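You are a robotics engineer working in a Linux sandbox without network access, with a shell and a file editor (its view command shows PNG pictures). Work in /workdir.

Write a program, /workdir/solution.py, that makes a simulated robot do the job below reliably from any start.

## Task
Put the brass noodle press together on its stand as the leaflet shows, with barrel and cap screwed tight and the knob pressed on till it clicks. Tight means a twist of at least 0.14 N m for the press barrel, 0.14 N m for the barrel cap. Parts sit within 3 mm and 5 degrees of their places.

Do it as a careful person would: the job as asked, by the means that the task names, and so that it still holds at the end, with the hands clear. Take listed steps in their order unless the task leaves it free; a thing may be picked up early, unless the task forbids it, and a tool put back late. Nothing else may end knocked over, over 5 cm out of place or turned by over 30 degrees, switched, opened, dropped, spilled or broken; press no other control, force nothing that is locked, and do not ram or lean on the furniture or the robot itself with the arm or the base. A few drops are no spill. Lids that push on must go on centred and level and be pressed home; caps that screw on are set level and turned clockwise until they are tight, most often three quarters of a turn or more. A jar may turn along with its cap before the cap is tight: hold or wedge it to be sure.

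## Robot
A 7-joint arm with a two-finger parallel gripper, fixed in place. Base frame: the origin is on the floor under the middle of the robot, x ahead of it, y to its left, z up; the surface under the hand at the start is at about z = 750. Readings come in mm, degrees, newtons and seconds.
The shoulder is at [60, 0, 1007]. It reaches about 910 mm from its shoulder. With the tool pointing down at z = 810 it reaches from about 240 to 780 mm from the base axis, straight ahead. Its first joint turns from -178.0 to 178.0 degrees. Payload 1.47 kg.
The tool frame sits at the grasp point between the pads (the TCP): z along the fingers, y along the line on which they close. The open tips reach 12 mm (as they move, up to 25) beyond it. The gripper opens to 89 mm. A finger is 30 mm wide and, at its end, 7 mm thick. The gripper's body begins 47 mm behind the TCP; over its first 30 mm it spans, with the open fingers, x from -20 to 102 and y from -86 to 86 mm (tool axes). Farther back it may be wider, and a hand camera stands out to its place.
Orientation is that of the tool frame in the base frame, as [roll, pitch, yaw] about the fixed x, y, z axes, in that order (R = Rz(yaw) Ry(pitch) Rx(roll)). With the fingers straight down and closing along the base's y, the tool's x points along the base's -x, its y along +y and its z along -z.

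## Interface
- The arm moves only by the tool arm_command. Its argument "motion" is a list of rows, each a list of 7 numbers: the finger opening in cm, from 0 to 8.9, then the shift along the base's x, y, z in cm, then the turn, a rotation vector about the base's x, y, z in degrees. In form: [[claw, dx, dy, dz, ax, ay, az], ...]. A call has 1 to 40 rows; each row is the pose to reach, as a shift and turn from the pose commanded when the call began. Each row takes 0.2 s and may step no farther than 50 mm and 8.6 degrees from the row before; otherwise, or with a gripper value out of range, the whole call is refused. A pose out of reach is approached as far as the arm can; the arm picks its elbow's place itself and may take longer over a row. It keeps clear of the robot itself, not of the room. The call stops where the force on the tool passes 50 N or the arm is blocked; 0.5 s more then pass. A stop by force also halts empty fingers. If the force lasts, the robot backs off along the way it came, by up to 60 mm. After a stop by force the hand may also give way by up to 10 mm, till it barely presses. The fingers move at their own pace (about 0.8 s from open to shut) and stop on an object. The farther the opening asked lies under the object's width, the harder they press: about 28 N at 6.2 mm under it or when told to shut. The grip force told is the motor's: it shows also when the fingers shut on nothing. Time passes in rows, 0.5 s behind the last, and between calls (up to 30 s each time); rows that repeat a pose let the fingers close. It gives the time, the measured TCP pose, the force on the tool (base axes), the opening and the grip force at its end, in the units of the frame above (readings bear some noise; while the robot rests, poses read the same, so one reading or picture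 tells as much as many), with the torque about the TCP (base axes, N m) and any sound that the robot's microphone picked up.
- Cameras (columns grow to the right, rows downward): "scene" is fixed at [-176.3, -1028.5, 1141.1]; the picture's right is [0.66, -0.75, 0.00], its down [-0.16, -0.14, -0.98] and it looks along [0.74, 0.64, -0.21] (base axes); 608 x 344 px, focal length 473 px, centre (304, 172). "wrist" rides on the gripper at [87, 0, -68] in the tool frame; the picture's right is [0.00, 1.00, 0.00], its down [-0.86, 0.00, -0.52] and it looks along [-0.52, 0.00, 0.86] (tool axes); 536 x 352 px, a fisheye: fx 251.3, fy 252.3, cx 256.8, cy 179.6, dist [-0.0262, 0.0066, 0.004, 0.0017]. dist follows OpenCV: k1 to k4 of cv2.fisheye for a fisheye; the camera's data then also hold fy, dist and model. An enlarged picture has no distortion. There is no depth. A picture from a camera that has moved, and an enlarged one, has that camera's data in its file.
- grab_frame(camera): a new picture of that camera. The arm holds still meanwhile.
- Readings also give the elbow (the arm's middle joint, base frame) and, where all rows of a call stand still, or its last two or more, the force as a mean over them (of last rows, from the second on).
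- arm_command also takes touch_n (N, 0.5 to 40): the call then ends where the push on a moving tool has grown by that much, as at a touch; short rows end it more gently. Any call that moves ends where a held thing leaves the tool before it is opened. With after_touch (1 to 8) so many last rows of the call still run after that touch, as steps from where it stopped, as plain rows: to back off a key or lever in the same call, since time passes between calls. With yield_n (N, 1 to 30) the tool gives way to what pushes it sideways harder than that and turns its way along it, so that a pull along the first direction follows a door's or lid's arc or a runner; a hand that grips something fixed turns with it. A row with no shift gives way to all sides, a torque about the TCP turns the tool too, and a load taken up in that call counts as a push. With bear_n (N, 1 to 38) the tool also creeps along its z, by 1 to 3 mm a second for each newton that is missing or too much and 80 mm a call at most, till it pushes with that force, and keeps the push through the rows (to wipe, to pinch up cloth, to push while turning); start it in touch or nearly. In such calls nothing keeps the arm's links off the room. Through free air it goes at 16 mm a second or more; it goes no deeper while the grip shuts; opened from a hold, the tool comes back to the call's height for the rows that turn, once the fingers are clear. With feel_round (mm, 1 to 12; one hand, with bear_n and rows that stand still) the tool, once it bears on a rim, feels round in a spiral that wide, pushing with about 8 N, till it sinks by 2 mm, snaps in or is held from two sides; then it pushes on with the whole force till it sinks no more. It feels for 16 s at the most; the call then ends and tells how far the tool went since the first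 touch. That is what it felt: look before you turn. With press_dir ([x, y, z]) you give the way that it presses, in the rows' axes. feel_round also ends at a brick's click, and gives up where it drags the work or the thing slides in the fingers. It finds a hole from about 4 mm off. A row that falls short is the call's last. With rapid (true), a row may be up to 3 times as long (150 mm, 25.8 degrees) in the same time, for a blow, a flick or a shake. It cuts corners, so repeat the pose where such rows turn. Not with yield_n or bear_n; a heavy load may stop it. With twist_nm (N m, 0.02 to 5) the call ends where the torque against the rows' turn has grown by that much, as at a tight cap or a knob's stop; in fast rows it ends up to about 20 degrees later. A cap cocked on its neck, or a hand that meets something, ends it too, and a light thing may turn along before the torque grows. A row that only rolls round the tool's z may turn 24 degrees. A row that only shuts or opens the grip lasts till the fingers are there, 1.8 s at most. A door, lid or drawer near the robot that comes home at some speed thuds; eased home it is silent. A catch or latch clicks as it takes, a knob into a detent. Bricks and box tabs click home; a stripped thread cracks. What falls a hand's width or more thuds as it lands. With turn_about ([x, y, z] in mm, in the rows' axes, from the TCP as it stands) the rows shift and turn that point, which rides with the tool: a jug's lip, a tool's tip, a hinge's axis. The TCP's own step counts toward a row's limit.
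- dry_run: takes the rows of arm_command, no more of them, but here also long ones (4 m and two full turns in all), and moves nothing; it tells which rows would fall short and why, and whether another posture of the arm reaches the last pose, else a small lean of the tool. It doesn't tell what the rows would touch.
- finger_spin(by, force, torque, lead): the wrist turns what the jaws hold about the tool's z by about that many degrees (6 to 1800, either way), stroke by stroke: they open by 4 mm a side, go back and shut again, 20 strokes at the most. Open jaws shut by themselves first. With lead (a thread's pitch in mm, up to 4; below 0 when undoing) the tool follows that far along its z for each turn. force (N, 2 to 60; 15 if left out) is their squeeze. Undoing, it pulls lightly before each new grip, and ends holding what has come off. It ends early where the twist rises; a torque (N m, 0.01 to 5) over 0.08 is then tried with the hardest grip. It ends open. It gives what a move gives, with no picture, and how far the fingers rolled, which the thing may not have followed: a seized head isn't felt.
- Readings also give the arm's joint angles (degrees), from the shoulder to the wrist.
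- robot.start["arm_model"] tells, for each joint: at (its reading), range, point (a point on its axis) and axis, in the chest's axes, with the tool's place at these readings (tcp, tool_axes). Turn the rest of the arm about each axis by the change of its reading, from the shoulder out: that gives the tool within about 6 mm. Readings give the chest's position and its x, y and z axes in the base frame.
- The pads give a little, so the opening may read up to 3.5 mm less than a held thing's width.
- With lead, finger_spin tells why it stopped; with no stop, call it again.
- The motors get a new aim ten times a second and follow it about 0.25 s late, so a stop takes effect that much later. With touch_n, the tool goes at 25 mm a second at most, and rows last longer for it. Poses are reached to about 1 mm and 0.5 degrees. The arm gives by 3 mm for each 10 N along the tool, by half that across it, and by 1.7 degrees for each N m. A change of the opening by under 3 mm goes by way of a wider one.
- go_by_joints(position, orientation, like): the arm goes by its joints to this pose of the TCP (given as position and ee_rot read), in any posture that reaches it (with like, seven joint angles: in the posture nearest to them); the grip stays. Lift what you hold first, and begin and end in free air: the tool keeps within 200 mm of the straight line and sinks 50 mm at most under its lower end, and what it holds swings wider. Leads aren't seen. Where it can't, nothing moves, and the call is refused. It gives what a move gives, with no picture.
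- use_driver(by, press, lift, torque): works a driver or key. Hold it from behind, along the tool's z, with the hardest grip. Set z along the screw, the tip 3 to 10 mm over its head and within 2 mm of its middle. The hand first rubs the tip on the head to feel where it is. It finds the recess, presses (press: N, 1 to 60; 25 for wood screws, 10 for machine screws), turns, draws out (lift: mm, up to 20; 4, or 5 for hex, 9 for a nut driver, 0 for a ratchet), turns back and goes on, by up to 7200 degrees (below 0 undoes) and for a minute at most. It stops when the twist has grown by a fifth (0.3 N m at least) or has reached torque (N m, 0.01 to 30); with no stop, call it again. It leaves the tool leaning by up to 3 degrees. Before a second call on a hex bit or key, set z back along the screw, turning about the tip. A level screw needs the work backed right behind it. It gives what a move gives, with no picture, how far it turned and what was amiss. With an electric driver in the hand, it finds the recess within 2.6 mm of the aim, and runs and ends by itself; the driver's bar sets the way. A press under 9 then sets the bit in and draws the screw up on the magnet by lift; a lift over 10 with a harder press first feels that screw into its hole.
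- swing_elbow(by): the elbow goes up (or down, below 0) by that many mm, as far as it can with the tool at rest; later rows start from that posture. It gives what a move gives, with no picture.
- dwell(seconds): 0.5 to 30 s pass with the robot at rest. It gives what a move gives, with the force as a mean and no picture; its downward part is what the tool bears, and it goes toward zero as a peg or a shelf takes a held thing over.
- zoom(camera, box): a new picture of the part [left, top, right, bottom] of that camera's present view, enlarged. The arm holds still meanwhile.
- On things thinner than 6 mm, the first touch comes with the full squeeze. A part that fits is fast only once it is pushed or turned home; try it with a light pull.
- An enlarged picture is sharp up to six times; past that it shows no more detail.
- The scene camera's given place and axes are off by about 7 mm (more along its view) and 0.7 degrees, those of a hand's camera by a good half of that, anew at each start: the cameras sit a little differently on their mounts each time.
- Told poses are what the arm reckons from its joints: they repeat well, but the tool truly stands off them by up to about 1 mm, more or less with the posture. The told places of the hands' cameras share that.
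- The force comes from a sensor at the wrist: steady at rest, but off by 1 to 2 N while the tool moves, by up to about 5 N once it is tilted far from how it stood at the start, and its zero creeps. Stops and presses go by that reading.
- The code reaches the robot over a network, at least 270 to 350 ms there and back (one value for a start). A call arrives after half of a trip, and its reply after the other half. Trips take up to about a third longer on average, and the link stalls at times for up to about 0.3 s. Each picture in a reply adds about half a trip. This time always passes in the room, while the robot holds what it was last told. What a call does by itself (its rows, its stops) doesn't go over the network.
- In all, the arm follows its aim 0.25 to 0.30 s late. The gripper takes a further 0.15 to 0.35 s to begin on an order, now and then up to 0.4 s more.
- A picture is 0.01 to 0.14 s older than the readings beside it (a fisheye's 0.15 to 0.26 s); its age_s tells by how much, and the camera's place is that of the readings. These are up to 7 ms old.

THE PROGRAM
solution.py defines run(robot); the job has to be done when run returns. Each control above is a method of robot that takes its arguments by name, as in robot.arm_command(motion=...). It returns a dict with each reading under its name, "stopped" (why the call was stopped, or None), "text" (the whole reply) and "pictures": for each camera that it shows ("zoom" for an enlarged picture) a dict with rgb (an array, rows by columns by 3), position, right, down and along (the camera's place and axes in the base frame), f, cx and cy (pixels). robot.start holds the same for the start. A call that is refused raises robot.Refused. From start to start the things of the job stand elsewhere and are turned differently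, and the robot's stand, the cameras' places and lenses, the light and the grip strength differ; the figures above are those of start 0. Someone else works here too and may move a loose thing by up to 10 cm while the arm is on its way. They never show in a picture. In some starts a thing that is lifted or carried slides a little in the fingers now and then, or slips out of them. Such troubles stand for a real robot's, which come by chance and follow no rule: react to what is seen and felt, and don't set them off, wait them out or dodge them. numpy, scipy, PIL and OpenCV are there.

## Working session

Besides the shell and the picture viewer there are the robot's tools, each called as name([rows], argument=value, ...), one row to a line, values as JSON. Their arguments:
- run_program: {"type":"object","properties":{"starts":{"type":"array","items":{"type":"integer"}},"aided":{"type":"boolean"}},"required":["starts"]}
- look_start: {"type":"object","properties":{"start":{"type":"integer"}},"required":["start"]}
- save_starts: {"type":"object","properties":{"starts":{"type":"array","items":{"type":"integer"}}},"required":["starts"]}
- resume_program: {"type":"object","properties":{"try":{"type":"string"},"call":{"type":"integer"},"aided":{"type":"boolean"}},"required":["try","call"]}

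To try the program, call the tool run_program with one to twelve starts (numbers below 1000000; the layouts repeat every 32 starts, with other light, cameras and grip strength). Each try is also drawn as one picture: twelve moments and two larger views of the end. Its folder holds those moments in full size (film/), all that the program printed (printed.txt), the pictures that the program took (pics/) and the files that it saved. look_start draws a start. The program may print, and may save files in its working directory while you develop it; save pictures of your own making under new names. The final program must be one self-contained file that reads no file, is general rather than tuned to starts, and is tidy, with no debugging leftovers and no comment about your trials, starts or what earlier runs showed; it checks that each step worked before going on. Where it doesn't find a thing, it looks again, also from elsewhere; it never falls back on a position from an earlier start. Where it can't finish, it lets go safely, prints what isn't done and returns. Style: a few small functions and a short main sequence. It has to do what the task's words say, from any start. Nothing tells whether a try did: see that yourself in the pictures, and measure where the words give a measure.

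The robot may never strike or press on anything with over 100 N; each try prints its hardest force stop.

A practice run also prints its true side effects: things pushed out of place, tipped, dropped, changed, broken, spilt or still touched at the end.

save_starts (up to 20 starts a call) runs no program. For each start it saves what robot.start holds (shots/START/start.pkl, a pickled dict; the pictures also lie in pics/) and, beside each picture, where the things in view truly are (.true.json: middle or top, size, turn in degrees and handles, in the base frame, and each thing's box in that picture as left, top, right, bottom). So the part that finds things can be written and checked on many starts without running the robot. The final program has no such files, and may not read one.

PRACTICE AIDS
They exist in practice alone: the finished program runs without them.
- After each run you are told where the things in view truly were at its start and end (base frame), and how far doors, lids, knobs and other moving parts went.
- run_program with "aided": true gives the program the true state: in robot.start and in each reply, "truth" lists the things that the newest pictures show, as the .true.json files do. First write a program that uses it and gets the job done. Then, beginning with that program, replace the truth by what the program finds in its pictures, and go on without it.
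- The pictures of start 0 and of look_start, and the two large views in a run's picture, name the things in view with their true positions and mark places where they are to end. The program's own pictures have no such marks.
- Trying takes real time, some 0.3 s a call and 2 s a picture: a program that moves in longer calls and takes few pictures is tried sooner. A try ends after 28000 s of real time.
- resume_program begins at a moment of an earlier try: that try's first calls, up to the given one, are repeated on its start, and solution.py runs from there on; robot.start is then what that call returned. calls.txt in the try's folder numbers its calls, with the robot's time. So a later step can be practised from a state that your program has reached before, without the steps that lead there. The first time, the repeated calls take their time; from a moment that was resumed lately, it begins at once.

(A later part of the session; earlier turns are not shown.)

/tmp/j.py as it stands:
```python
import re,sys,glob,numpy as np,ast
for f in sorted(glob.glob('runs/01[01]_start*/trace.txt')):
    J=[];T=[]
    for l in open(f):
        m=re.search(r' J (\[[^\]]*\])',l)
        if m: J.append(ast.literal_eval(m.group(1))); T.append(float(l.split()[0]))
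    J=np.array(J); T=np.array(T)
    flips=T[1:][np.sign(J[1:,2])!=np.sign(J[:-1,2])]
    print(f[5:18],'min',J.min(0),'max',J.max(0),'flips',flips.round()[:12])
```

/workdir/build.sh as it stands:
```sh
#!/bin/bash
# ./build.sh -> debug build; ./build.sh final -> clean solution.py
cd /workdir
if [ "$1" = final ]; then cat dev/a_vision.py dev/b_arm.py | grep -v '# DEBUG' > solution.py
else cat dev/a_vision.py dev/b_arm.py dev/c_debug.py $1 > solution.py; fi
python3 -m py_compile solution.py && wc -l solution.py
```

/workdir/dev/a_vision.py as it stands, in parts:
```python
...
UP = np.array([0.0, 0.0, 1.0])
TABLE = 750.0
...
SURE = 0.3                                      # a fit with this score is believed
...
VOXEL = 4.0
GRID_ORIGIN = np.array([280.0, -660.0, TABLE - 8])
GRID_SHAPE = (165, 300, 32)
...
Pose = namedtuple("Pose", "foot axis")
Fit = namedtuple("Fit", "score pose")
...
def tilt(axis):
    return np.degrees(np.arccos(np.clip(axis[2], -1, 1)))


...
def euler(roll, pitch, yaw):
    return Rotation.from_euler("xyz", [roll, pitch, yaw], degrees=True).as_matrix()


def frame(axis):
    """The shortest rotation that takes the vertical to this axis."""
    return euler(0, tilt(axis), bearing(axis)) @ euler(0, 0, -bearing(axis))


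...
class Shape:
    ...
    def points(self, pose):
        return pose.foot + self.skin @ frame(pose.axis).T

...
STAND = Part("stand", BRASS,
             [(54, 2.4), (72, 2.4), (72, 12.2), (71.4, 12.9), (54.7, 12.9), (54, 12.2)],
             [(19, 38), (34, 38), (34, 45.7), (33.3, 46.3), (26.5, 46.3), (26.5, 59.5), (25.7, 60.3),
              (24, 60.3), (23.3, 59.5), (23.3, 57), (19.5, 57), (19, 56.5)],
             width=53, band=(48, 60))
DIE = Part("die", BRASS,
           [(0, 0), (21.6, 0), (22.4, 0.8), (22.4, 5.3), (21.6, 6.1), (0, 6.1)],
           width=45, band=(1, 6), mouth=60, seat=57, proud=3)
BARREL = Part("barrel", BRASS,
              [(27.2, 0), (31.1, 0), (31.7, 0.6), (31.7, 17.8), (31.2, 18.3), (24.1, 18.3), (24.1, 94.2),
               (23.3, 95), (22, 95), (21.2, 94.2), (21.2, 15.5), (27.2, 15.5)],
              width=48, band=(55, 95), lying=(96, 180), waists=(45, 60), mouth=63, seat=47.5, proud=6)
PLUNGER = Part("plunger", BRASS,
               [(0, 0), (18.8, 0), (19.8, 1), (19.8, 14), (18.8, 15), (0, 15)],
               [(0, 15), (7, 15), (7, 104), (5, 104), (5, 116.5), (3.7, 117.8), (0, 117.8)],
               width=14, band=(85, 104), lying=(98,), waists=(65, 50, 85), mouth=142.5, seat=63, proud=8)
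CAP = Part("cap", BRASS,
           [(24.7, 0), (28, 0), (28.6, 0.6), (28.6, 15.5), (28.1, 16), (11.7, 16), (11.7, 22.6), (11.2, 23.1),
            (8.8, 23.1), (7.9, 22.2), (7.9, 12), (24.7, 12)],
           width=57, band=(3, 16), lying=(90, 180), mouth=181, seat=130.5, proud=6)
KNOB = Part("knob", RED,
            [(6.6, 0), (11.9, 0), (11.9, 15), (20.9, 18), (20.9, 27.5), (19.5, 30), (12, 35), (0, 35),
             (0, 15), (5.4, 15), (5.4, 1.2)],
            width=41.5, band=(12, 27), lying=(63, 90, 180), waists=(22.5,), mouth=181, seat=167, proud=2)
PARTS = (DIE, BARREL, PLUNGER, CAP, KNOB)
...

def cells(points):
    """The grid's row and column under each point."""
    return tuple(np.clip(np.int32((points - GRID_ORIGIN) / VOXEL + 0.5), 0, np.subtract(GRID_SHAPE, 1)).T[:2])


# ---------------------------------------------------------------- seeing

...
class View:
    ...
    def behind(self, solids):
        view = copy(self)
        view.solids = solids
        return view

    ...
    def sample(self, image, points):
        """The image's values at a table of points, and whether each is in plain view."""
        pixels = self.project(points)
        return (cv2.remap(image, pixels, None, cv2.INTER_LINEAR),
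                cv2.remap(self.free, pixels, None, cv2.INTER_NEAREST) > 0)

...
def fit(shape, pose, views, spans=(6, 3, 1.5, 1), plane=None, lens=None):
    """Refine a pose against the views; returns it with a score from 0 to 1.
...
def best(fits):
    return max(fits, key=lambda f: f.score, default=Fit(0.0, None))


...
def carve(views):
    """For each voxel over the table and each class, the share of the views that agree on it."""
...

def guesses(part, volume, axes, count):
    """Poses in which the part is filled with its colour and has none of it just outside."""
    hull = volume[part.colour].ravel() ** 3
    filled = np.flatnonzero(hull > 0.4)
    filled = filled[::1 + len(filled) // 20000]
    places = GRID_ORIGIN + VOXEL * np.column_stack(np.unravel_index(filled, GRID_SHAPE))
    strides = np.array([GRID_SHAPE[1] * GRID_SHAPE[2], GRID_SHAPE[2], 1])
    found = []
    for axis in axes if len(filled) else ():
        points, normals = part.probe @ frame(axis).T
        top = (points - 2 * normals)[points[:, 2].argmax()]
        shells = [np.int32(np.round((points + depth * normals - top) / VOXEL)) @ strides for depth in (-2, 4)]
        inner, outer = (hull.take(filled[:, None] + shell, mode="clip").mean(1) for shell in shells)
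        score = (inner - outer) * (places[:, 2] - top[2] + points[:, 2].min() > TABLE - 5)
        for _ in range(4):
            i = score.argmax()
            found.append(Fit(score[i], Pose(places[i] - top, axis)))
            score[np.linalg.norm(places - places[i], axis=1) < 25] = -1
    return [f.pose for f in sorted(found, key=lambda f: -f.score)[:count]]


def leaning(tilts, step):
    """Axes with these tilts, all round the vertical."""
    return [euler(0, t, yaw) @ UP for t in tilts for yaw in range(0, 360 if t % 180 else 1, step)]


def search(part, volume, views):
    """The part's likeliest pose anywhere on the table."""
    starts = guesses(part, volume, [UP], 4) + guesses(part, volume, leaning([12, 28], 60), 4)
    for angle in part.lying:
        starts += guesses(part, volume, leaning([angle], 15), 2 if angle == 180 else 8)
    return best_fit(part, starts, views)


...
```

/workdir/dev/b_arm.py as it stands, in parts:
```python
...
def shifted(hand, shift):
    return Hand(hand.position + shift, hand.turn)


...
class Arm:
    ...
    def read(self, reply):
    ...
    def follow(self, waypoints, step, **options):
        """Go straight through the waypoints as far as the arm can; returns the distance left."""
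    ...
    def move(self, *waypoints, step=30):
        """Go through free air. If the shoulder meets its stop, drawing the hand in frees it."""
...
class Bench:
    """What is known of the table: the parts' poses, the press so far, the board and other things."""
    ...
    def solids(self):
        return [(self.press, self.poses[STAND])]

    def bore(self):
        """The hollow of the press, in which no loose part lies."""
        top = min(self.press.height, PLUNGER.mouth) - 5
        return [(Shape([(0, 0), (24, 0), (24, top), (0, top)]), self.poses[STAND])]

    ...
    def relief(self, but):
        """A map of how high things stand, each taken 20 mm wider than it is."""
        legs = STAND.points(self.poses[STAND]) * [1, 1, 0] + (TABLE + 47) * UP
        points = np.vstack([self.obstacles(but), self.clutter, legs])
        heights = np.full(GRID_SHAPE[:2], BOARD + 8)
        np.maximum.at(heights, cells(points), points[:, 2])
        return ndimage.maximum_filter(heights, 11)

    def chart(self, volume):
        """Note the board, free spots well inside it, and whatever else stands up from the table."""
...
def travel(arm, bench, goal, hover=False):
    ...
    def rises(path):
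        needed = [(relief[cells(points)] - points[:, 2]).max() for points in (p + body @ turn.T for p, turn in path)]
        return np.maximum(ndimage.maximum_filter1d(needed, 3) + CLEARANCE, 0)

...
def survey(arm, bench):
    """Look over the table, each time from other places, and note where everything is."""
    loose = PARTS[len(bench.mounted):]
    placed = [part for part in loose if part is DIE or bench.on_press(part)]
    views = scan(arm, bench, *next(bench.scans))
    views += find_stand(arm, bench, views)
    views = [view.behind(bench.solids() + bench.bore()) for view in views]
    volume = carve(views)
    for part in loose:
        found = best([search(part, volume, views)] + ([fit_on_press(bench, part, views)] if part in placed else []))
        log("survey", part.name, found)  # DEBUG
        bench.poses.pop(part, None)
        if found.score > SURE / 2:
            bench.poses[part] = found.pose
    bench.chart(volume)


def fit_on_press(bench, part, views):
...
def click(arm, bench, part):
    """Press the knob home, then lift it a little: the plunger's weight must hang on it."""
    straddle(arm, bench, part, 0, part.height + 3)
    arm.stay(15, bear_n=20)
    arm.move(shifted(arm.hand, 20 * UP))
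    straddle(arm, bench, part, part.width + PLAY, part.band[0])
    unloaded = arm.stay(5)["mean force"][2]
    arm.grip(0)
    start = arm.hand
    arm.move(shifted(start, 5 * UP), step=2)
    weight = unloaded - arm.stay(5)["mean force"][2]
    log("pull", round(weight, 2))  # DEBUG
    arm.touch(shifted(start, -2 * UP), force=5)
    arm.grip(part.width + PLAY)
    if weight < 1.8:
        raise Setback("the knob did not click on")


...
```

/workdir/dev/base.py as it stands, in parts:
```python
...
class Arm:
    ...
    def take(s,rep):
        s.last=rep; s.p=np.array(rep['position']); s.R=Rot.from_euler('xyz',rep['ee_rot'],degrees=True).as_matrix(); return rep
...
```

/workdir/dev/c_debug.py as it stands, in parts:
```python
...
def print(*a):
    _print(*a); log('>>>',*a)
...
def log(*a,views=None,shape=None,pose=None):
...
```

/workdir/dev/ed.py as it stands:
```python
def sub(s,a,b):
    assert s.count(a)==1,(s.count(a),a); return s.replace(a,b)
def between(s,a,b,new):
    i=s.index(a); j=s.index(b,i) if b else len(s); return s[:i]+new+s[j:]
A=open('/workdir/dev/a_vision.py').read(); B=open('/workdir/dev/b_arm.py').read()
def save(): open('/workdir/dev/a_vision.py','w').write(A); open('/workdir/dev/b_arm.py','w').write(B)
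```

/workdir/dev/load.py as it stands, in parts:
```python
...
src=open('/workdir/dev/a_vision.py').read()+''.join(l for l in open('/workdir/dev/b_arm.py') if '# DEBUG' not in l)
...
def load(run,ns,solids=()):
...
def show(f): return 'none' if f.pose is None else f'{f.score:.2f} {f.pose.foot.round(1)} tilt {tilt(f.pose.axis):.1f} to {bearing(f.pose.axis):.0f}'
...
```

```bash
cd /workdir && cat > /tmp/e2.py <<'E'
exec(open('/workdir/dev/ed.py').read())
B=sub(B,'''    arm.move(shifted(arm.hand, 20 * UP))
    straddle''','''    arm.follow([shifted(arm.hand, 30 * UP)], step=15)
    straddle''')
save()
E
python3 /tmp/e2.py && ./build.sh; grep -B6 -A12 "not where" runs/012_start8/log.txt | cut -c1-150;  grep -B9 -A8 "not where" runs/012_start13/log.txt | cut -c1-150; for s in 3 6 8 15 0 1 11 13; do echo "== $s: $(grep -E "insert" runs/012_start$s/log.txt | awk '{printf "%s %s; ", $3,$5}')"; grep -A4 "insert die" runs/012_start$s/log.txt | grep offset; done; sed -i 's/01\[01\]/012/' /tmp/j.py; python3 /tmp/j.py | cut -c1-100
```

```text
1180 solution.py
263    ! fingers rolled: 540.0
315    ! fingers rolled: 495.0 stopped: the twist at the wrist rose to the torque asked for
327 press 0.47 [ 592.  -322.2  750. ] tilt 0.0 to -102 #32
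327 locate barrel 0.58 [ 591.9 -322.4  797.2] tilt 0.1 to 176 #32
327 offset barrel [-0.2 -0.2 -0.3] 0.1
341 locate plunger 0.00 [506.2 -90.6 758.1] tilt 8.8 to 124 #35
341 >>> Setback: the plunger is not where it was.
410 stand 0.50 [ 592.4 -322.1  750. ] tilt 0.0 to 170 [-0.31 -2.01  6.44] [-0.24  0.09 -0.38]
410 survey plunger 0.52 [529.6 239.9 749. ] tilt 0.3 to -169
410 survey cap 0.52 [625.1  22.5 759.1] tilt 3.8 to -74
410 survey knob 0.41 [522.7 112.1 755.5] tilt 4.4 to -63
443 locate plunger 0.35 [529.1 239.6 750.5] tilt 0.2 to -88 #52
443 offset plunger [-63.3 561.3 -62.5] 0.2
443 grip plunger cost 0 bite 9.5 yaw 63 slant 0 rest 0
453 last look plunger 0.38 [529.3 239.9 750.5] tilt 0.0 to 161 #55
466 press 0.53 [ 592.4 -321.9  750. ] tilt 0.0 to 170 #56
466 hold plunger 0.30 [  0.5  -0.  110.5] tilt 179.5 to -0 was [-1.000e-01 -0.000e+00  1.101e+02] 0.3 #57
466    taken [-1.000e-01 -0.000e+00  1.119e+02] -0.2
476 insert plunger proud -1.0
586    ! fingers rolled: 540.0
635    ! fingers rolled: 497.0 stopped: the twist at the wrist rose to the torque asked for
648 press 0.49 [ 520.4 -312.5  750. ] tilt 0.0 to -69 #61
648 locate cap 0.62 [ 520.5 -312.8  880.1] tilt 0.4 to 5 #61
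648 offset cap [ 0.2 -0.3 -0.4] 0.4
666 locate knob 0.62 [559.  237.5 784.9] tilt 179.7 to -172 #64
666 offset knob [  38.5  550.  -186.1] 179.7
666 grip knob cost 332 bite 5.8 yaw 54 slant -160 rest 90
682 last look knob 0.00 [560.5 237.7 784.3] tilt 179.7 to -172 #67
682 >>> Setback: the knob is not where it was.
755 stand 0.55 [ 520.2 -312.6  750. ] tilt 0.0 to -63 [ 1.58 -0.74 -0.72] [0.29 0.46 0.02]
755 survey knob 0.57 [603.6 325.2 783.9] tilt 179.6 to -121
776 locate knob 0.62 [603.8 324.8 785.1] tilt 179.5 to 115 #82
776 offset knob [  83.5  637.6 -185.9] 179.5
776 grip knob cost 331 bite 5.8 yaw 49 slant -160 rest 90
794 last look knob 0.58 [604.7 324.9 784.8] tilt 179.5 to 115 #85
815 set down [554. -76. 785.] -0.3
833 locate knob 0.52 [556.5 -69.5 778.9] tilt 89.8 to -101 #86
== 3: die 1.0; barrel 6.3; plunger 1.3; cap 7.2; knob 0.4; 
257 offset die [ 0.8 -0.1 -0.3] 0.5
== 6: die 2.3; barrel 6.7; plunger 1.0; cap 5.3; knob 0.8; 
156 offset die [-0.6  0.4 -0.4] 0.5
== 8: die 1.7; barrel 6.2; plunger -1.0; cap 9.8; cap 5.8; knob -0.0; 
156 offset die [ 0.3 -0.5 -0.1] 0.3
== 15: die 1.2; barrel 5.8; plunger -0.6; cap 5.5; knob 10.6; knob -1.2; 
144 offset die [ 0.3  0.4 -0.1] 0.5
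== 0: die 1.6; barrel 5.0; plunger 0.0; cap 7.1; knob 11.2; knob -0.0; 
147 offset die [ 0.9 -0.5 -0.6] 0.6
== 1: die 0.6; barrel 8.3; barrel 8.8; barrel 6.9; plunger 3.2; cap 6.9; knob 0.6; 
153 offset die [0.3 0.4 0.1] 0.3
== 11: die 1.4; barrel 6.0; plunger 2.6; cap 6.0; knob 11.6; knob -0.1; 
145 offset die [ 0.8  0.1 -0.3] 0.8
== 13: die 0.6; barrel 6.3; plunger 0.0; cap 6.2; knob 0.9; 
153 offset die [ 0.9  0.  -0.6] 0.3
012_start0/tr min [ -49  -64 -151   58  -65   35 -152] max [148  43  40 139  37 102 151] flips [347.
012_start1/tr min [ -70  -62 -150   60  -64   33 -143] max [132  49  48 140  48 105 151] flips [ 59.
012_start11/t min [-100  -43  -85   58  -35    9 -140] max [ 85  56  96 160  37  93 141] flips [  7.
012_start13/t min [ -87  -22  -73   42  -28   31 -146] max [ 53  63  89 138  48  92 142] flips [  8.
012_start15/t min [ -68  -56  -81   77  -41   26 -143] max [100  32  68 155  30  90 137] flips [ 63.
012_start3/tr min [ -86  -16  -69   49  -26   39 -144] max [ 58  56  94 122  41  91 159] flips [ 67.
012_start6/tr min [ -98  -49  -63   59  -30   29 -140] max [ 24  44  96 155  39  93 141] flips [  7.
012_start8/tr min [ -45  -63 -150   60  -64   28 -148] max [148  53  42 158  51  96 151] flips [535.
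```

```bash
cd /workdir && head -7 runs/012_start8/log.txt; cat dev/load.py; cat /tmp/d.py; for s in 3 6 15 0 1 11 13; do head -6 runs/012_start$s/log.txt | tail -5 | awk '{printf "%s %s; ", $3,$4}'; echo; done
```

```text
68 stand 0.51 [ 591.7 -322.4  750. ] tilt 0.0 to -83 [ 0.03 -1.84  6.02] [-0.27  0.04 -0.38]
68 survey die 0.54 [504.1 -89.9 767. ] tilt 0.9 to -25
68 survey barrel 0.48 [433.1  24.3 755.7] tilt 11.7 to 180
68 survey plunger 0.29 [507.4 -89.4 759.4] tilt 2.6 to 99
68 survey cap 0.51 [625.5  21.9 760.1] tilt 4.1 to -175
68 survey knob 0.41 [524.8 112.5 756.5] tilt 5.2 to -121
110 locate die 0.64 [504.1 -89.9 766.5] tilt 0.9 to -89 #14
import sys, glob, pickle, numpy as np, cv2
from PIL import Image
src=open('/workdir/dev/a_vision.py').read()+''.join(l for l in open('/workdir/dev/b_arm.py') if '# DEBUG' not in l)
exec(compile(src,'sol','exec'))
np.set_printoptions(suppress=True,precision=2,linewidth=160)
def load(run,ns,solids=()):
    P=pickle.load(open(f'/workdir/runs/{run}/meta.pkl','rb')); F=sorted(glob.glob(f'/workdir/runs/{run}/pics/*_zoom.png'),key=lambda f:int(f.split('/')[-1].split('_')[0]))
    out=[]
    for n in ns:
        m=P[n]; m['rgb']=np.array(Image.open(F[n]).convert('RGB'))
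        lens=Lens.__new__(Lens); lens.cast,lens.shift,lens.turn=m['cast'],m['shift'],m['turn']
        if out: lens=out[0].lens
        fingers=m['p']+lattice(hand_boxes(m['opening'])[:6])@m['R'].T
        out.append(View(m,lens,fingers,solids))
    return out
def show(f): return 'none' if f.pose is None else f'{f.score:.2f} {f.pose.foot.round(1)} tilt {tilt(f.pose.axis):.1f} to {bearing(f.pose.axis):.0f}'
def overlay(views,shape,pose,path):
    ims=[]
    for v in views:
        im=v.picture['rgb'].copy()
        for p in v.project(v.edges(shape,pose,1)[0]): cv2.circle(im,tuple(int(round(float(c))) for c in p),1,(0,255,255),-1)
        ims.append(im)
    Image.fromarray(np.hstack(ims)).save(path)
exec(open('/workdir/dev/load.py').read())
import time
class Fake(Arm):
    def __init__(s): s.reply={'joint angles':[0]*7}; s.claw=s.opening=89; s.part=None
    def move(s,*w,**k): s.path=subdivide([s.hand,*w],30); s.hand=w[-1]; return True
ims=[]
for run in ['010_start1','010_start12','010_start4']:
    V=load(run,[14]+list(range(14)))[1:]; P=pickle.load(open(f'/workdir/runs/{run}/meta.pkl','rb'))
    b=Bench(); t=time.time(); vol=carve(V)
    b.poses[STAND]=fit(STAND,Pose(np.r_[guesses(STAND,vol,[UP],1)[0].foot[:2],750],UP),V,(12,8,5,3,2,1),UP).pose
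    for v in V: v.solids=b.solids()
    for part in PARTS:
        f=search(part,vol,V); b.poses[part]=f.pose; print(run,part.name,show(f))
    print('die on press',show(fit_on_press(b,DIE,V)))
    b.chart(vol); print('survey time',time.time()-t,len(b.spots),len(b.clutter))
    print(show(Fit(0,fit_holes(Pose(*P[14]['pose']),load(run,[14,15,16])))))
    im=cv2.applyColorMap(np.uint8(np.clip((b.relief(None)-750)*2,0,255)),cv2.COLORMAP_BONE); im[cells(b.spots)]=(0,255,0); im=cv2.resize(im,None,fx=2,fy=2,interpolation=cv2.INTER_NEAREST)
    for part in PARTS:
        a=Fake(); t=time.time(); a.hand=plan_grip(b,part,b.poses[part]); a.part=part; a.hold=in_hand(a.hand,b.poses[part]); t1=time.time()
        if abs(slant(a.hold))>8: travel(a,b,shifted(plan_rest(a,b),20*UP))
        else:
            h=holding_at(a.hold,b.poses[STAND].foot+(part.mouth+12)*UP,working_yaw(b,part)); travel(a,b,shifted(h,-45*h.turn[:,0]),True)
        z=[int(part.points(in_world(h,a.hold))[:,2].min()-750) for h in a.path]
        print(part.name,round(t1-t,1),round(time.time()-t1,1),z)
        for h,zz in zip(a.path,z):
            c=(h.position-GRID_ORIGIN)/2; cv2.circle(im,(int(c[1]),int(c[0])),2,(255,0,0) if zz>45 else (255,255,0),-1)
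        b.add(part)
    ims.append(im)
Image.fromarray(np.hstack(ims)).save('/tmp/o.png')
die 0.43; barrel 0.39; plunger 0.43; cap 0.45; knob 0.37; 
die 0.55; barrel 0.54; plunger 0.53; cap 0.59; knob 0.44; 
die 0.52; barrel 0.45; plunger 0.49; cap 0.53; knob 0.38; 
die 0.53; barrel 0.51; plunger 0.53; cap 0.56; knob 0.45; 
die 0.63; barrel 0.56; plunger 0.44; cap 0.61; knob 0.47; 
die 0.40; barrel 0.37; plunger 0.39; cap 0.37; knob 0.31; 
die 0.58; barrel 0.56; plunger 0.54; cap 0.59; knob 0.53; 
```

```bash
cd /workdir && cat pic.py; python3 pic.py /tmp/p.png 5 380 0 012_start8:0,1,2,3,4,5,6,7,8,35
```

```text
# python3 pic.py out cols size crop run:n,n,n ...
import sys,glob
from PIL import Image, ImageDraw
out,cols,size,crop=sys.argv[1],int(sys.argv[2]),int(sys.argv[3]),float(sys.argv[4]); ims=[]
for a in sys.argv[5:]:
    run,ns=a.split(':'); F=sorted(glob.glob(f'/workdir/runs/{run}/pics/*_zoom.png'),key=lambda f:int(f.split('/')[-1].split('_')[0]))
    for n in ns.split(','):
        im=Image.open(F[int(n)]).convert('RGB'); w=im.width; c=int(w*(1-crop)/2)
        im=im.crop((c,c,w-c,w-c)).resize((size,size),Image.LANCZOS); ImageDraw.Draw(im).text((3,3),f'{run} #{n}',fill=(0,255,0)); ims.append(im)
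M=Image.new('RGB',(cols*size,-(-len(ims)//cols)*size))
for i,im in enumerate(ims): M.paste(im,(i%cols*size,i//cols*size))
M.save(out,quality=90)
```

```bash
cd /workdir && python3 pic.py /tmp/p.png 5 380 1 012_start8:0,1,2,3,4,5,6,7,8,35; cat > /tmp/t.py <<'E'
exec(open('/workdir/dev/load.py').read())
V=load('012_start8',[14]+list(range(14)))[1:]
b=Bench(); vol=carve(V); b.poses[STAND]=Pose(np.array([591.7,-322.4,750]),UP)
V=[v.behind(b.solids()+b.bore()) for v in V]
true=Pose(np.array([529.,239.5,750]),UP)
print('true',show(fit(PLUNGER,true,V)))
print('seen in',[bool(v.sample(v.classes,(true.foot+7*UP)[None,None])[1][0,0]) for v in V],[round(float(v.sample(v.classes,(true.foot+[12,0,7])[None,None])[0][0,0,0]),2) for v in V])
c=cells(true.foot[None]); print(vol[0][c[0][0]-6:c[0][0]+7,c[1][0]-6:c[1][0]+7,4].round(1))
for ax,n in (([UP],4),(leaning([12,28],60),4),(leaning([98],15),8)):
    for g in guesses(PLUNGER,vol,ax,n): print(show(Fit(0,g)),'->',show(fit(PLUNGER,g,V,(8,5,3))))
E
python3 /tmp/t.py
```

```text
true 0.53 [530.1 239.6 750.3] tilt 0.6 to -156
seen in [True, True, True, True, True, False, False, False, False, False, False, False, False, False] [0.54, 1.0, 1.0, 1.0, 1.0, 0.0, 0.0, 0.0, 0.0, 0.0, 0.0, 0.0, 0.0, 0.0]
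[[0.  0.  0.  0.  0.  0.  0.  0.  0.  0.  0.  0.  0. ]
 [0.  0.  0.  0.  0.  0.  0.  0.  0.  0.  0.  0.  0. ]
 [0.  0.  0.  0.1 0.5 0.9 0.8 0.7 0.5 0.2 0.  0.  0. ]
 [0.  0.1 0.2 0.9 1.  1.  0.8 0.8 0.8 0.7 0.3 0.  0. ]
 [0.  0.3 1.  1.  1.  1.  0.8 0.8 0.7 0.8 0.9 0.2 0. ]
 [0.1 0.5 1.  1.  1.  0.9 0.8 0.7 0.5 0.7 0.6 0.1 0. ]
 [0.3 0.6 1.  1.  1.  0.8 0.6 0.5 0.5 0.5 0.5 0.1 0. ]
 [0.3 0.6 0.9 1.  1.  0.8 0.7 0.6 0.3 0.4 0.5 0.1 0. ]
 [0.2 0.4 0.9 1.  1.  0.9 0.8 0.7 0.5 0.3 0.3 0.  0. ]
 [0.  0.3 0.6 1.  1.  1.  0.8 0.8 0.8 0.7 0.3 0.  0. ]
 [0.  0.1 0.2 0.7 1.  1.  1.  0.8 0.8 0.5 0.3 0.  0. ]
 [0.  0.  0.  0.2 0.3 0.5 0.7 0.5 0.3 0.1 0.  0.  0. ]
 [0.  0.  0.  0.  0.  0.  0.  0.  0.  0.  0.  0.  0. ]]
0.00 [505.5 -88.4 761. ] tilt 0.0 to 0 -> 0.27 [506.4 -88.4 761.8] tilt 2.2 to 88
0.00 [421.5  23.6 813. ] tilt 0.0 to 0 -> 0.25 [421.4  22.2 818.9] tilt 4.0 to 18
0.00 [625.5  19.6 781. ] tilt 0.0 to 0 -> 0.14 [627.   21.2 785.7] tilt 1.6 to -114
0.00 [ 785.5 -364.4  805. ] tilt 0.0 to 0 -> 0.24 [ 785.4 -366.9  803.2] tilt 4.4 to -178
0.00 [504.8 -90.7 766.3] tilt 28.0 to -120 -> 0.26 [504.3 -89.3 764.4] tilt 28.7 to -118
0.00 [503.6 -89.8 765.4] tilt 12.0 to 60 -> 0.27 [504.7 -89.1 762.3] tilt 12.0 to 60
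0.00 [502.5 -89.5 757.6] tilt 12.0 to 0 -> 0.26 [505.2 -89.3 761.7] tilt 11.9 to 0
0.00 [502.1 -89.2 761.3] tilt 12.0 to -60 -> 0.25 [502.2 -90.2 763.2] tilt 10.5 to -72
0.00 [ 574.4 -317.   800.9] tilt 98.0 to 165 -> 0.00 [ 575.4 -319.2  808.2] tilt 109.7 to 162
0.00 [ 536.6 -318.5  768.4] tilt 98.0 to 180 -> 0.00 [ 537.6 -319.2  753.4] tilt 92.9 to 177
0.00 [ 538.4 -309.   768.9] tilt 98.0 to 165 -> 0.00 [ 538.5 -310.8  753.3] tilt 90.7 to 168
0.00 [650.4  15.  768.9] tilt 98.0 to 165 -> 0.00 [649.3  15.9 761.5] tilt 86.5 to 166
0.00 [ 527.6 -298.7  768.4] tilt 98.0 to -15 -> 0.00 [ 526.3 -300.8  750.9] tilt 87.9 to -18
0.00 [648.3  29.1 772.7] tilt 98.0 to -165 -> 0.18 [648.5  27.  767.2] tilt 92.0 to -167
0.00 [ 587.6 -304.7  796.7] tilt 98.0 to 105 -> 0.00 [ 591.9 -304.8  792.6] tilt 101.2 to 112
0.00 [614.4  23.  768.9] tilt 98.0 to 165 -> 0.00 [616.9  23.1 766.2] tilt 104.2 to 166
```

View /tmp/p.png

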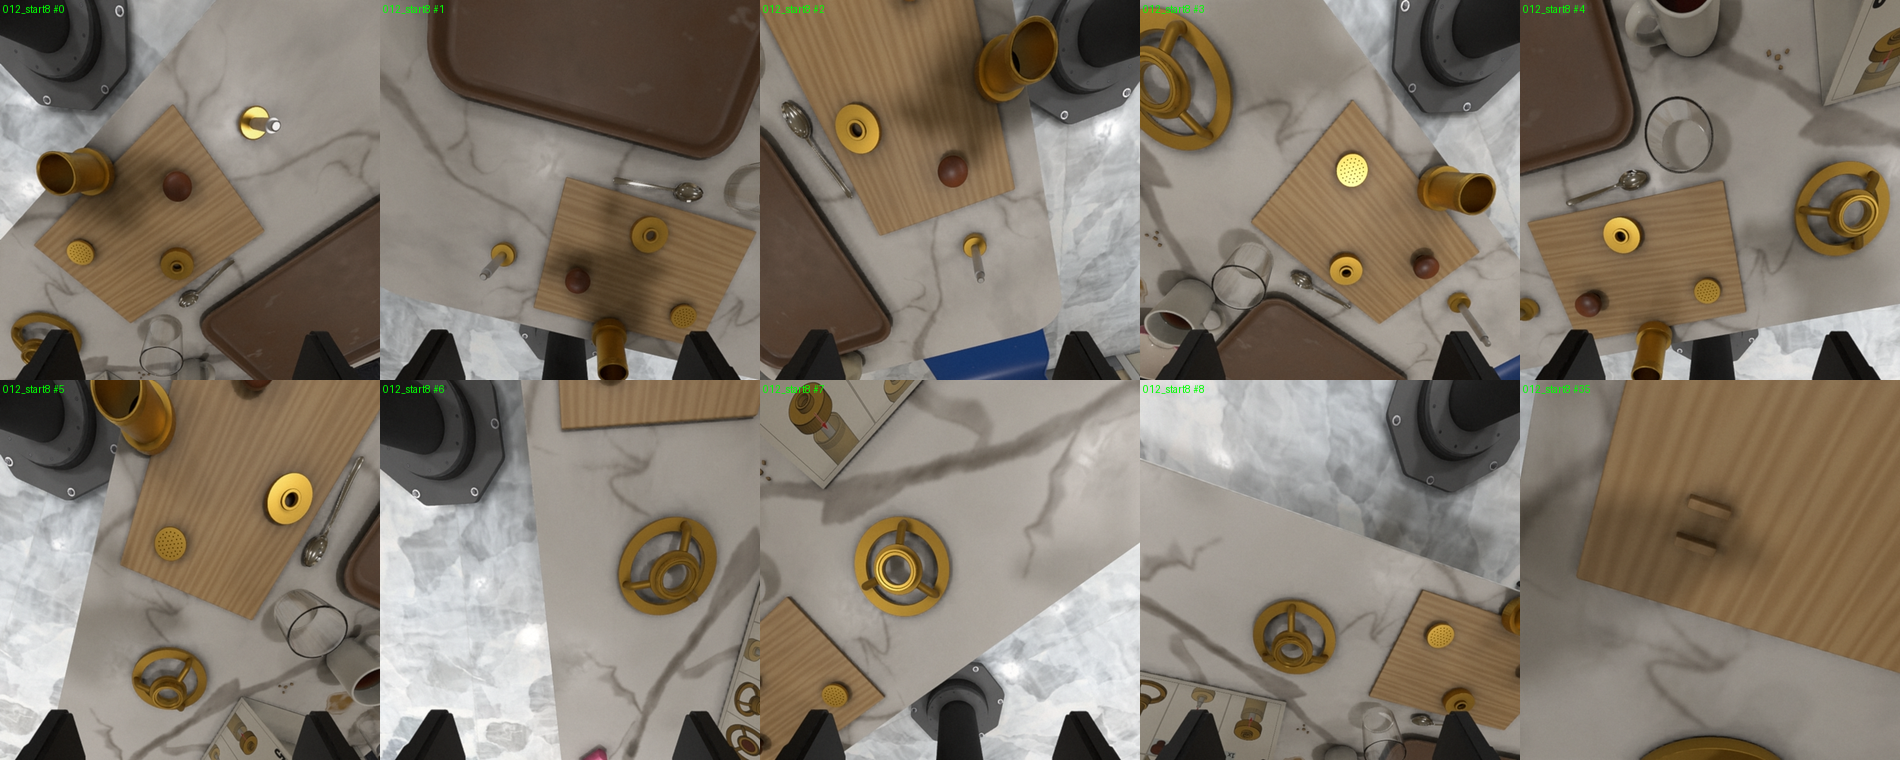

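```bash
cd /workdir && cat > /tmp/e3.py <<'E'
exec(open('/workdir/dev/ed.py').read())
A=between(A,"def cells(points):","# ---------------------------------------------------------------- seeing",'''def cells(points):
    """The grid's row, column and layer at each point."""
    return tuple(np.clip(np.int32((points - GRID_ORIGIN) / VOXEL + 0.5), 0, np.subtract(GRID_SHAPE, 1)).T)


''')
A=sub(A,'''def guesses(part''','''def erase(volume, shape, pose):
    """Take a thing that has been found out of the volume, so that it is not taken for another."""
    found = np.zeros(GRID_SHAPE, bool)
    found[cells(shape.points(pose))] = True
    volume[shape.colour, ndimage.maximum_filter(found, 5)] = 0


def guesses(part''')
B=sub(B,"np.maximum.at(heights, cells(points), points[:, 2])","np.maximum.at(heights, cells(points)[:2], points[:, 2])")
B=sub(B,'''        needed = [(relief[cells(points)] - points[:, 2]).max() for points in (p + body @ turn.T for p, turn in path)]
''','''        swept = (position + body @ turn.T for position, turn in path)
        needed = [(relief[cells(points)[:2]] - points[:, 2]).max() for points in swept]
''')
B=sub(B,'''    for part in loose:
        found = best(''','''    erase(volume, bench.press, bench.poses[STAND])
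    for part in sorted(loose, key=lambda part: -part.radius):
        found = best(''')
B=sub(B,'''            bench.poses[part] = found.pose
    bench.chart(volume)''','''            bench.poses[part] = found.pose
        if found.score > SURE:
            erase(volume, part, found.pose)
    bench.chart(volume)''')
save()
E
python3 /tmp/e3.py; cat > dev/t4.py <<'E'
exec(open('/workdir/dev/load.py').read())
import re,time
for run in sys.argv[1:]:
    L=open(f'/workdir/runs/{run}/log.txt').read().split('\n')
    V=load(run,[14]+list(range(14)))[1:]
    b=Bench(); t=time.time(); vol=carve(V); b.poses[STAND]=Pose(np.array(re.search(r'\[(.*?)\]',L[0]).group(1).split(),float),UP)
    V=[v.behind(b.solids()+b.bore()) for v in V]; erase(vol,b.press,b.poses[STAND])
    for part in sorted(PARTS,key=lambda p:-p.radius):
        f=search(part,vol,V); old=[l for l in L[:7] if ' '+part.name in l][0]; o=np.array(re.search(r'\[(.*?)\]',old).group(1).split(),float)
        print(run,part.name,show(f),'   <<< '+old if np.linalg.norm(o-f.pose.foot)>5 else '')
        if f.score>SURE: erase(vol,part,f.pose)
    print(round(time.time()-t))
E
(python3 dev/t4.py 012_start{8,3,6,11} > /tmp/a1 &  python3 dev/t4.py 012_start{0,1,13} 011_start10 > /tmp/a2; wait); cat /tmp/a1 /tmp/a2
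```

```text
012_start8 barrel 0.48 [433.1  24.3 755.7] tilt 11.7 to 180 
012_start8 cap 0.51 [624.9  22.4 760.2] tilt 4.9 to -85 
012_start8 die 0.55 [504.2 -89.9 766.7] tilt 0.5 to -59 
012_start8 knob 0.42 [524.  112.5 756.3] tilt 4.6 to -100 
012_start8 plunger 0.52 [530.1 239.6 750.3] tilt 0.6 to -155    <<< 68 survey plunger 0.29 [507.4 -89.4 759.4] tilt 2.6 to 99
14
012_start3 barrel 0.39 [ 578.7 -219.7  755.4] tilt 8.7 to -95 
012_start3 cap 0.45 [643.7 -38.2 760.6] tilt 6.9 to -35 
012_start3 die 0.43 [ 602.9 -139.1  766.7] tilt 5.9 to 155 
012_start3 knob 0.37 [572.8 -44.2 756.9] tilt 9.7 to -132 
012_start3 plunger 0.43 [562.7  82.1 760.4] tilt 0.3 to -126 
14
012_start6 barrel 0.55 [ 596.1 -303.9  750.6] tilt 0.1 to 90 
012_start6 cap 0.60 [496.2 -79.4 758.8] tilt 2.8 to -26 
012_start6 die 0.55 [ 453.7 -188.7  766.3] tilt 2.0 to -24 
012_start6 knob 0.44 [387.2  17.  760.1] tilt 38.9 to -2 
012_start6 plunger 0.52 [539.6  67.3 759. ] tilt 0.5 to 130 
13
012_start11 barrel 0.37 [ 674.7 -364.9  751.5] tilt 1.3 to -152 
012_start11 cap 0.38 [434.6 -50.7 754. ] tilt 13.7 to 161 
012_start11 die 0.40 [ 503.1 -188.7  766.1] tilt 2.4 to 152 
012_start11 knob 0.31 [ 429.6 -193.5  750.3] tilt 20.9 to -167    <<< 70 survey knob 0.31 [ 428.2 -212.1  771.1] tilt 96.6 to 109
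012_start11 plunger 0.39 [ 584.4 -134.6  760.5] tilt 0.3 to -42 
14
012_start0 barrel 0.50 [ 454.8 -122.2  759.5] tilt 0.5 to 122 
012_start0 cap 0.56 [ 418.1 -304.9  750.4] tilt 2.4 to -154 
012_start0 die 0.53 [ 487.6 -195.2  768.2] tilt 4.4 to 26 
012_start0 knob 0.45 [537.6 -59.8 757. ] tilt 2.9 to 175 
012_start0 plunger 0.52 [622.9 100.5 750.6] tilt 0.2 to 164 
14
012_start1 barrel 0.56 [ 572.9 -165.7  759.1] tilt 0.1 to -135 
012_start1 cap 0.61 [466.  -58.2 760.3] tilt 2.0 to -40 
012_start1 die 0.64 [ 488.2 -138.1  767.8] tilt 2.4 to -105 
012_start1 knob 0.47 [557.3 -37.8 758. ] tilt 1.8 to -144 
012_start1 plunger 0.45 [553.  158.2 770.5] tilt 93.3 to 91 
14
012_start13 barrel 0.56 [ 732.1 -220.9  751. ] tilt 0.2 to -81 
012_start13 cap 0.59 [486.9  -8.9 759.5] tilt 1.7 to 65 
012_start13 die 0.00 [493.3  -3.4 779.5] tilt 34.5 to 44    <<< 71 survey die 0.58 [498.6 -90.7 767.9] tilt 0.8 to 53
012_start13 knob 0.54 [559.  238.2 784.6] tilt 179.4 to -94 
012_start13 plunger 0.54 [ 638.3 -178.2  770.7] tilt 97.6 to -90 
13
011_start10 barrel 0.52 [472.5  35.9 757.9] tilt 0.5 to -127 
011_start10 cap 0.54 [433.2 120.2 756. ] tilt 20.2 to -178 
011_start10 die 0.55 [494.1 -45.1 766.9] tilt 3.2 to 15 
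011_start10 knob 0.51 [ 464.8 -173.8  783.6] tilt 179.2 to 14 
011_start10 plunger 0.46 [ 564.2 -129.9  768.6] tilt 89.5 to -92 
15
```

```bash
cd /workdir && cat > /tmp/t.py <<'E'
s=open('/workdir/dev/load.py').read().replace("exec(compile(src","src=src.replace('    return [f.pose for f in sorted(found','    print([show(f) for f in sorted(found,key=lambda f:-f.score)[:count]])\\n    return [f.pose for f in sorted(found')\nexec(compile(src")
exec(s)
V=load('012_start13',[14]+list(range(14)))[1:]
b=Bench(); vol=carve(V); b.poses[STAND]=Pose(np.array([520.3,-312.5,750]),UP)
V=[v.behind(b.solids()+b.bore()) for v in V]
guesses(DIE,vol,[UP],4)
erase(vol,STAND,b.poses[STAND]); erase(vol,CAP,Pose(np.array([486.9,-8.9,759.5]),UP)); erase(vol,BARREL,Pose(np.array([732.1,-220.9,751]),UP))
guesses(DIE,vol,[UP],4)
c=cells(np.array([[498.6,-90.7,770]])); print(vol[0][c[0][0]-7:c[0][0]+8,c[1][0],c[2][0]-4:c[2][0]+6].round(1).T); print((vol[0]**3>.4).sum())
E
python3 /tmp/t.py
```

```text
['0.25 [498.5 -92.2 765.9] tilt 0.0 to 0', '0.19 [ 730.5 -220.2  841.9] tilt 0.0 to 0', '0.19 [486.5  -8.2 781.9] tilt 0.0 to 0', '0.14 [ 730.5 -216.2  745.9] tilt 0.0 to 0']
['0.35 [490.5  -4.2 793.9] tilt 0.0 to 0', '0.30 [ 562.5 -324.2  773.9] tilt 0.0 to 0', '0.29 [ 490.5 -348.2  773.9] tilt 0.0 to 0', '0.27 [ 522.5 -352.2  773.9] tilt 0.0 to 0']
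[[0.2 0.5 0.9 1.  1.  1.  1.  1.  1.  1.  1.  0.8 0.5 0.1 0. ]
 [0.2 0.6 1.  1.  1.  1.  1.  1.  1.  1.  1.  1.  0.5 0.1 0. ]
 [0.1 0.7 1.  1.  1.  1.  1.  1.  1.  1.  0.9 1.  0.6 0.1 0. ]
 [0.  0.7 1.  1.  1.  1.  1.  1.  1.  0.9 0.9 1.  0.8 0.  0. ]
 [0.  0.8 1.  1.  1.  1.  1.  1.  1.  0.9 0.9 0.9 0.9 0.  0. ]
 [0.  0.5 1.  1.  1.  1.  1.  1.  1.  0.9 0.9 0.9 0.8 0.1 0. ]
 [0.  0.4 1.  1.  1.  1.  1.  1.  0.9 1.  0.9 0.9 0.6 0.2 0. ]
 [0.  0.3 0.8 1.  1.  1.  1.  1.  0.9 1.  0.9 0.9 0.6 0.2 0. ]
 [0.  0.3 0.7 1.  1.  1.  1.  0.9 0.9 1.  0.9 0.7 0.5 0.2 0.1]
 [0.  0.3 0.6 0.8 1.  1.  1.  0.9 0.9 0.9 0.9 0.6 0.4 0.2 0.1]]
4772
```

```bash
cd /workdir && cat > /tmp/rank.py <<'E'
exec(open('/workdir/dev/load.py').read())
import re,os
def guesses2(part, volume, axes, peaks, power, wz, thr):
    hull = volume[part.colour].ravel() ** power
    filled = np.flatnonzero(volume[part.colour].ravel() > thr)
    filled = filled[::1 + len(filled) // 20000]
    places = GRID_ORIGIN + VOXEL * np.column_stack(np.unravel_index(filled, GRID_SHAPE))
    strides = np.array([GRID_SHAPE[1] * GRID_SHAPE[2], GRID_SHAPE[2], 1])
    found = []
    for axis in axes if len(filled) else ():
        points, normals = part.probe @ frame(axis).T
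        top = (points - 2 * normals)[points[:, 2].argmax()]
        w=wz+(1-wz)*np.hypot(*normals.T[:2]); w/=w.sum()
        shells = [np.int32(np.round((points + depth * normals - top) / VOXEL)) @ strides for depth in (-2, 4)]
        inner, outer = (hull.take(filled[:, None] + shell, mode="clip")@w for shell in shells)
        score = (inner - outer) * (places[:, 2] - top[2] + points[:, 2].min() > TABLE - 5)
        for _ in range(peaks):
            i = score.argmax()
            found.append(Fit(score[i], Pose(places[i] - top, axis)))
            score[np.linalg.norm(places - places[i], axis=1) < 25] = -1
    return sorted(found, key=lambda f: -f.score)
for run in sys.argv[1:]:
    L=open(f'/workdir/runs/{run}/log.txt').read().split('\n')
    V=load(run,[14]+list(range(14)))[1:]; vol=carve(V); out=[]
    for part in PARTS:
        l=[x for x in L if f'locate {part.name}' in x and float(x.split()[3])>.3]
        if not l: continue
        m=re.search(r'\[(.*?)\] tilt (\S+) to (\S+)',l[0]); T=Pose(np.array(m.group(1).split(),float),euler(0,float(m.group(2)),float(m.group(3)))@UP)
        t=tilt(T.axis); axes=[UP] if t<20 else leaning([min(part.lying,key=lambda a:abs(a-t))],15); r=[]
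        for kw in ((3,1,.74),(2,1,.6),(3,.2,.74),(2,.2,.6),(1,.2,.6)):
            G=guesses2(part,vol,axes,12,*kw)
            d=[np.linalg.norm(g.pose.foot+part.middle*g.pose.axis-T.foot-part.middle*T.axis) for g in G]
            k=[i for i,g in enumerate(G) if d[i]<12 and (g.pose.axis@T.axis>.93 or part is KNOB)]
            r.append(f'{k[0]}/{d[k[0]]:.0f}' if k else '--')
        out.append(f'{part.name[:3]}{t:.0f}: '+' '.join(r))
    print(run,' | '.join(out),flush=True)
E
(python3 /tmp/rank.py 012_start{8,3,6,11,15} 011_start{2,5,7} > /tmp/a1 &  python3 /tmp/rank.py 012_start{0,1,13} 011_start{9,10,12,14} 010_start4 > /tmp/a2; wait); cat /tmp/a1 /tmp/a2
```

```text
012_start8 die1: 0/3 0/5 0/2 0/5 0/5 | bar11: 0/9 1/11 0/9 1/11 1/11 | plu0: 4/7 1/3 4/4 1/3 0/3 | cap0: 0/3 0/3 0/3 0/3 0/3 | kno2: 0/1 0/1 0/1 0/1 0/1
012_start3 die2: 0/1 0/4 0/1 0/4 0/4 | bar9: 0/8 0/8 0/8 0/8 0/10 | plu0: 1/4 1/3 1/4 1/3 0/3 | cap1: 0/3 0/3 0/3 0/3 0/3 | kno1: 0/2 0/2 0/2 0/2 0/2
012_start6 die0: 0/1 0/4 0/1 0/4 0/4 | bar0: -- 1/4 -- -- -- | plu0: 1/2 1/2 1/2 1/2 0/2 | cap0: 0/3 0/3 0/3 0/3 0/3 | kno0: 0/3 0/5 0/5 0/5 0/5
012_start11 die1: 0/2 0/2 0/2 0/2 0/2 | bar0: 0/6 1/6 0/6 0/6 0/6 | plu0: 1/3 1/3 1/3 1/3 0/3 | cap12: 1/3 0/3 1/3 1/3 0/3 | kno2: 0/2 0/2 0/2 0/2 0/2
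012_start15 die1: 0/2 0/2 0/2 0/2 0/2 | bar0: 0/2 0/2 0/2 0/2 0/2 | plu0: 1/3 1/2 1/3 1/2 0/2 | cap1: 0/3 0/8 0/4 0/8 0/8 | kno1: 0/3 0/3 0/3 0/3 0/2
011_start2 die1: 0/0 0/4 0/0 0/4 0/4 | bar10: -- -- -- -- -- | plu0: 1/3 1/7 1/3 1/2 0/7 | cap1: 0/3 0/7 0/3 0/7 0/2 | kno1: 0/2 0/2 0/2 0/2 0/2
011_start5 die0: 0/2 0/3 0/2 0/2 0/2 | bar0: 0/1 0/1 0/1 0/3 0/1 | plu0: 1/4 1/3 1/4 1/4 0/3 | cap1: 0/3 0/3 0/3 0/3 0/3 | kno2: 0/1 0/1 0/1 0/1 0/1
011_start7 die1: 0/2 0/2 0/2 0/2 0/4 | bar0: 0/3 0/3 0/3 0/3 0/3 | plu0: 1/2 1/2 1/2 1/2 0/3 | cap10: 1/3 0/3 1/3 1/3 0/3 | kno1: 0/3 0/3 0/3 0/3 0/3
012_start0 die2: 0/1 0/1 0/1 0/1 0/1 | bar0: 0/2 0/2 0/2 0/6 0/2 | plu0: 2/3 1/3 2/3 1/3 0/3 | cap0: 1/3 1/3 1/3 2/3 0/3 | kno1: 0/2 0/2 0/2 0/2 0/2
012_start1 die0: 0/3 0/3 0/3 0/3 0/3 | bar0: 0/3 0/3 0/3 0/3 0/3 | plu98: 0/4 0/3 0/4 0/3 0/3 | cap1: 0/3 0/3 0/3 0/3 0/3 | kno1: 0/1 0/1 0/1 0/1 0/1
012_start13 die1: 0/1 0/1 0/1 0/1 0/1 | bar0: 0/4 1/4 0/4 1/4 1/4 | plu98: 0/3 0/3 1/3 0/3 0/3 | cap0: 0/3 0/3 0/3 0/3 0/3 | kno180: 0/3 0/3 0/3 0/3 0/7
011_start9 die1: 0/2 0/4 0/2 0/2 0/2 | bar0: 0/2 0/2 0/2 0/2 0/2 | plu0: 1/2 1/3 1/2 1/3 0/3 | cap11: 0/2 0/2 1/2 0/2 0/2 | kno1: 0/1 0/1 0/1 0/1 0/1
011_start10 die1: 0/2 0/2 0/2 0/2 0/2 | bar0: 0/3 0/2 0/3 0/2 0/2 | plu90: 1/3 1/3 1/3 1/3 2/3 | cap14: 0/1 0/1 0/3 0/1 0/1 | kno180: 0/3 0/3 0/3 0/3 0/3
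011_start12 die1: 0/1 0/1 0/1 0/1 0/1 | bar9: 0/7 0/7 0/7 0/7 0/7 | plu0: 1/2 1/3 1/2 1/3 0/3 | cap0: 0/3 0/2 0/3 0/2 0/2 | kno63: 0/6 0/6 0/6 0/6 0/6
011_start14 die1: 0/3 0/3 0/3 0/3 0/3 | bar14: 0/12 1/12 0/12 1/12 -- | plu0: 1/3 1/3 1/3 1/3 0/3 | cap11: 1/3 0/3 1/3 1/3 0/3 | kno1: 0/2 0/2 0/2 0/2 0/2
010_start4 die1: 0/2 0/2 0/2 0/2 0/2 | bar13: 0/11 0/11 0/11 0/11 0/11 | plu0: 1/2 1/2 1/2 1/2 0/2 | cap15: 0/0 0/0 0/0 0/0 0/0 | kno0: 0/3 0/3 0/3 0/2 0/4
```

```bash
cd /workdir && cat > /tmp/e4.py <<'E'
exec(open('/workdir/dev/ed.py').read())
A=between(A,"def cells(points):","# ---------------------------------------------------------------- seeing",'''def cells(points):
    """The grid's row and column under each point."""
    return tuple(np.clip(np.int32((points - GRID_ORIGIN) / VOXEL + 0.5), 0, np.subtract(GRID_SHAPE, 1)).T[:2])


''')
A=between(A,"def erase(","def guesses(","")
A=sub(A,'''    hull = volume[part.colour].ravel() ** 3
    filled = np.flatnonzero(hull > 0.4)''','''    hull = volume[part.colour].ravel()
    filled = np.flatnonzero(hull > 0.6)''')
A=sub(A,'''        inner, outer = (hull.take(filled[:, None] + shell, mode="clip").mean(1) for shell in shells)
        score = (inner - outer) * (places''','''        inner, outer = (hull.take(filled[:, None] + shell, mode="clip") for shell in shells)
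        score = np.average(inner - outer, axis=1, weights=0.25 + np.hypot(*normals.T[:2]))
        score *= (places''')
A=sub(A,"score *= (places[:, 2] - top[2] + points[:, 2].min() > TABLE - 5)","score *= places[:, 2] - top[2] + points[:, 2].min() > TABLE - 5")
A=sub(A,"        for _ in range(4):\n            i = score.argmax()","        for _ in range(5):\n            i = score.argmax()")
A=sub(A,"guesses(part, volume, [UP], 4)","guesses(part, volume, [UP], 5)")
A=sub(A,"2 if angle == 180 else 8)","3 if angle == 180 else 10)")
A=sub(A,"is filled with its colour and has none of it just outside.","is filled with its colour and has none of it just beside it.")
B=sub(B,"cells(points)[:2], points[:, 2])","cells(points), points[:, 2])")
B=sub(B,"relief[cells(points)[:2]]","relief[cells(points)]")
B=sub(B,'''    erase(volume, bench.press, bench.poses[STAND])
    for part in sorted(loose, key=lambda part: -part.radius):
''','''    for part in loose:
''')
B=sub(B,'''        if found.score > SURE:
            erase(volume, part, found.pose)
''','')
save()
E
python3 /tmp/e4.py; sed -i 's/; erase(vol,b.press,b.poses\[STAND\])//; /if f.score>SURE: erase/d' dev/t4.py
(python3 dev/t4.py 012_start{8,3,6,11,15} 011_start{2,5,7} > /tmp/a1 &  python3 dev/t4.py 012_start{0,1,13} 011_start{9,10,12,14} > /tmp/a2; wait); cat /tmp/a1 /tmp/a2 | awk '/<<</{print} NF==1{print s,$0; s=""} NF>1{s=s" "$2" "$3}'
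```

```text
012_start8 plunger 0.53 [530.1 239.6 750.2] tilt 0.6 to -152    <<< 68 survey plunger 0.29 [507.4 -89.4 759.4] tilt 2.6 to 99
 barrel 0.48 cap 0.52 die 0.55 knob 0.42 plunger 0.53 17
 barrel 0.39 cap 0.45 die 0.44 knob 0.37 plunger 0.43 16
012_start6 knob 0.44 [387.6  11.2 760.2] tilt 40.0 to 21    <<< 74 survey knob 0.44 [387.2  17.  760.1] tilt 38.9 to -2
 barrel 0.54 cap 0.60 die 0.55 knob 0.44 plunger 0.52 18
012_start11 knob 0.31 [ 429.6 -193.5  750.3] tilt 20.9 to -167    <<< 70 survey knob 0.31 [ 428.2 -212.1  771.1] tilt 96.6 to 109
 barrel 0.37 cap 0.38 die 0.40 knob 0.31 plunger 0.39 19
 barrel 0.46 cap 0.53 die 0.52 knob 0.39 plunger 0.49 18
 barrel 0.52 cap 0.58 die 0.61 knob 0.47 plunger 0.58 18
 barrel 0.44 cap 0.48 die 0.51 knob 0.40 plunger 0.44 18
 barrel 0.54 cap 0.56 die 0.59 knob 0.44 plunger 0.60 19
 barrel 0.51 cap 0.56 die 0.53 knob 0.45 plunger 0.52 18
 barrel 0.56 cap 0.61 die 0.64 knob 0.47 plunger 0.45 18
 barrel 0.56 cap 0.59 die 0.59 knob 0.53 plunger 0.54 18
011_start9 knob 0.39 [480.7 135.6 756.9] tilt 8.4 to -54    <<< 64 survey knob 0.39 [483.9 131.1 757.7] tilt 4.4 to 121
 barrel 0.50 cap 0.51 die 0.52 knob 0.39 plunger 0.52 17
 barrel 0.52 cap 0.54 die 0.55 knob 0.51 plunger 0.46 17
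 barrel 0.48 cap 0.51 die 0.55 knob 0.39 plunger 0.54 17
011_start14 barrel 0.36 [ 575.  -150.7  753.8] tilt 9.4 to -78    <<< 63 survey barrel 0.49 [ 576.2 -142.9  757.3] tilt 14.6 to -87
 barrel 0.36 cap 0.56 die 0.53 knob 0.35 plunger 0.55 18
```

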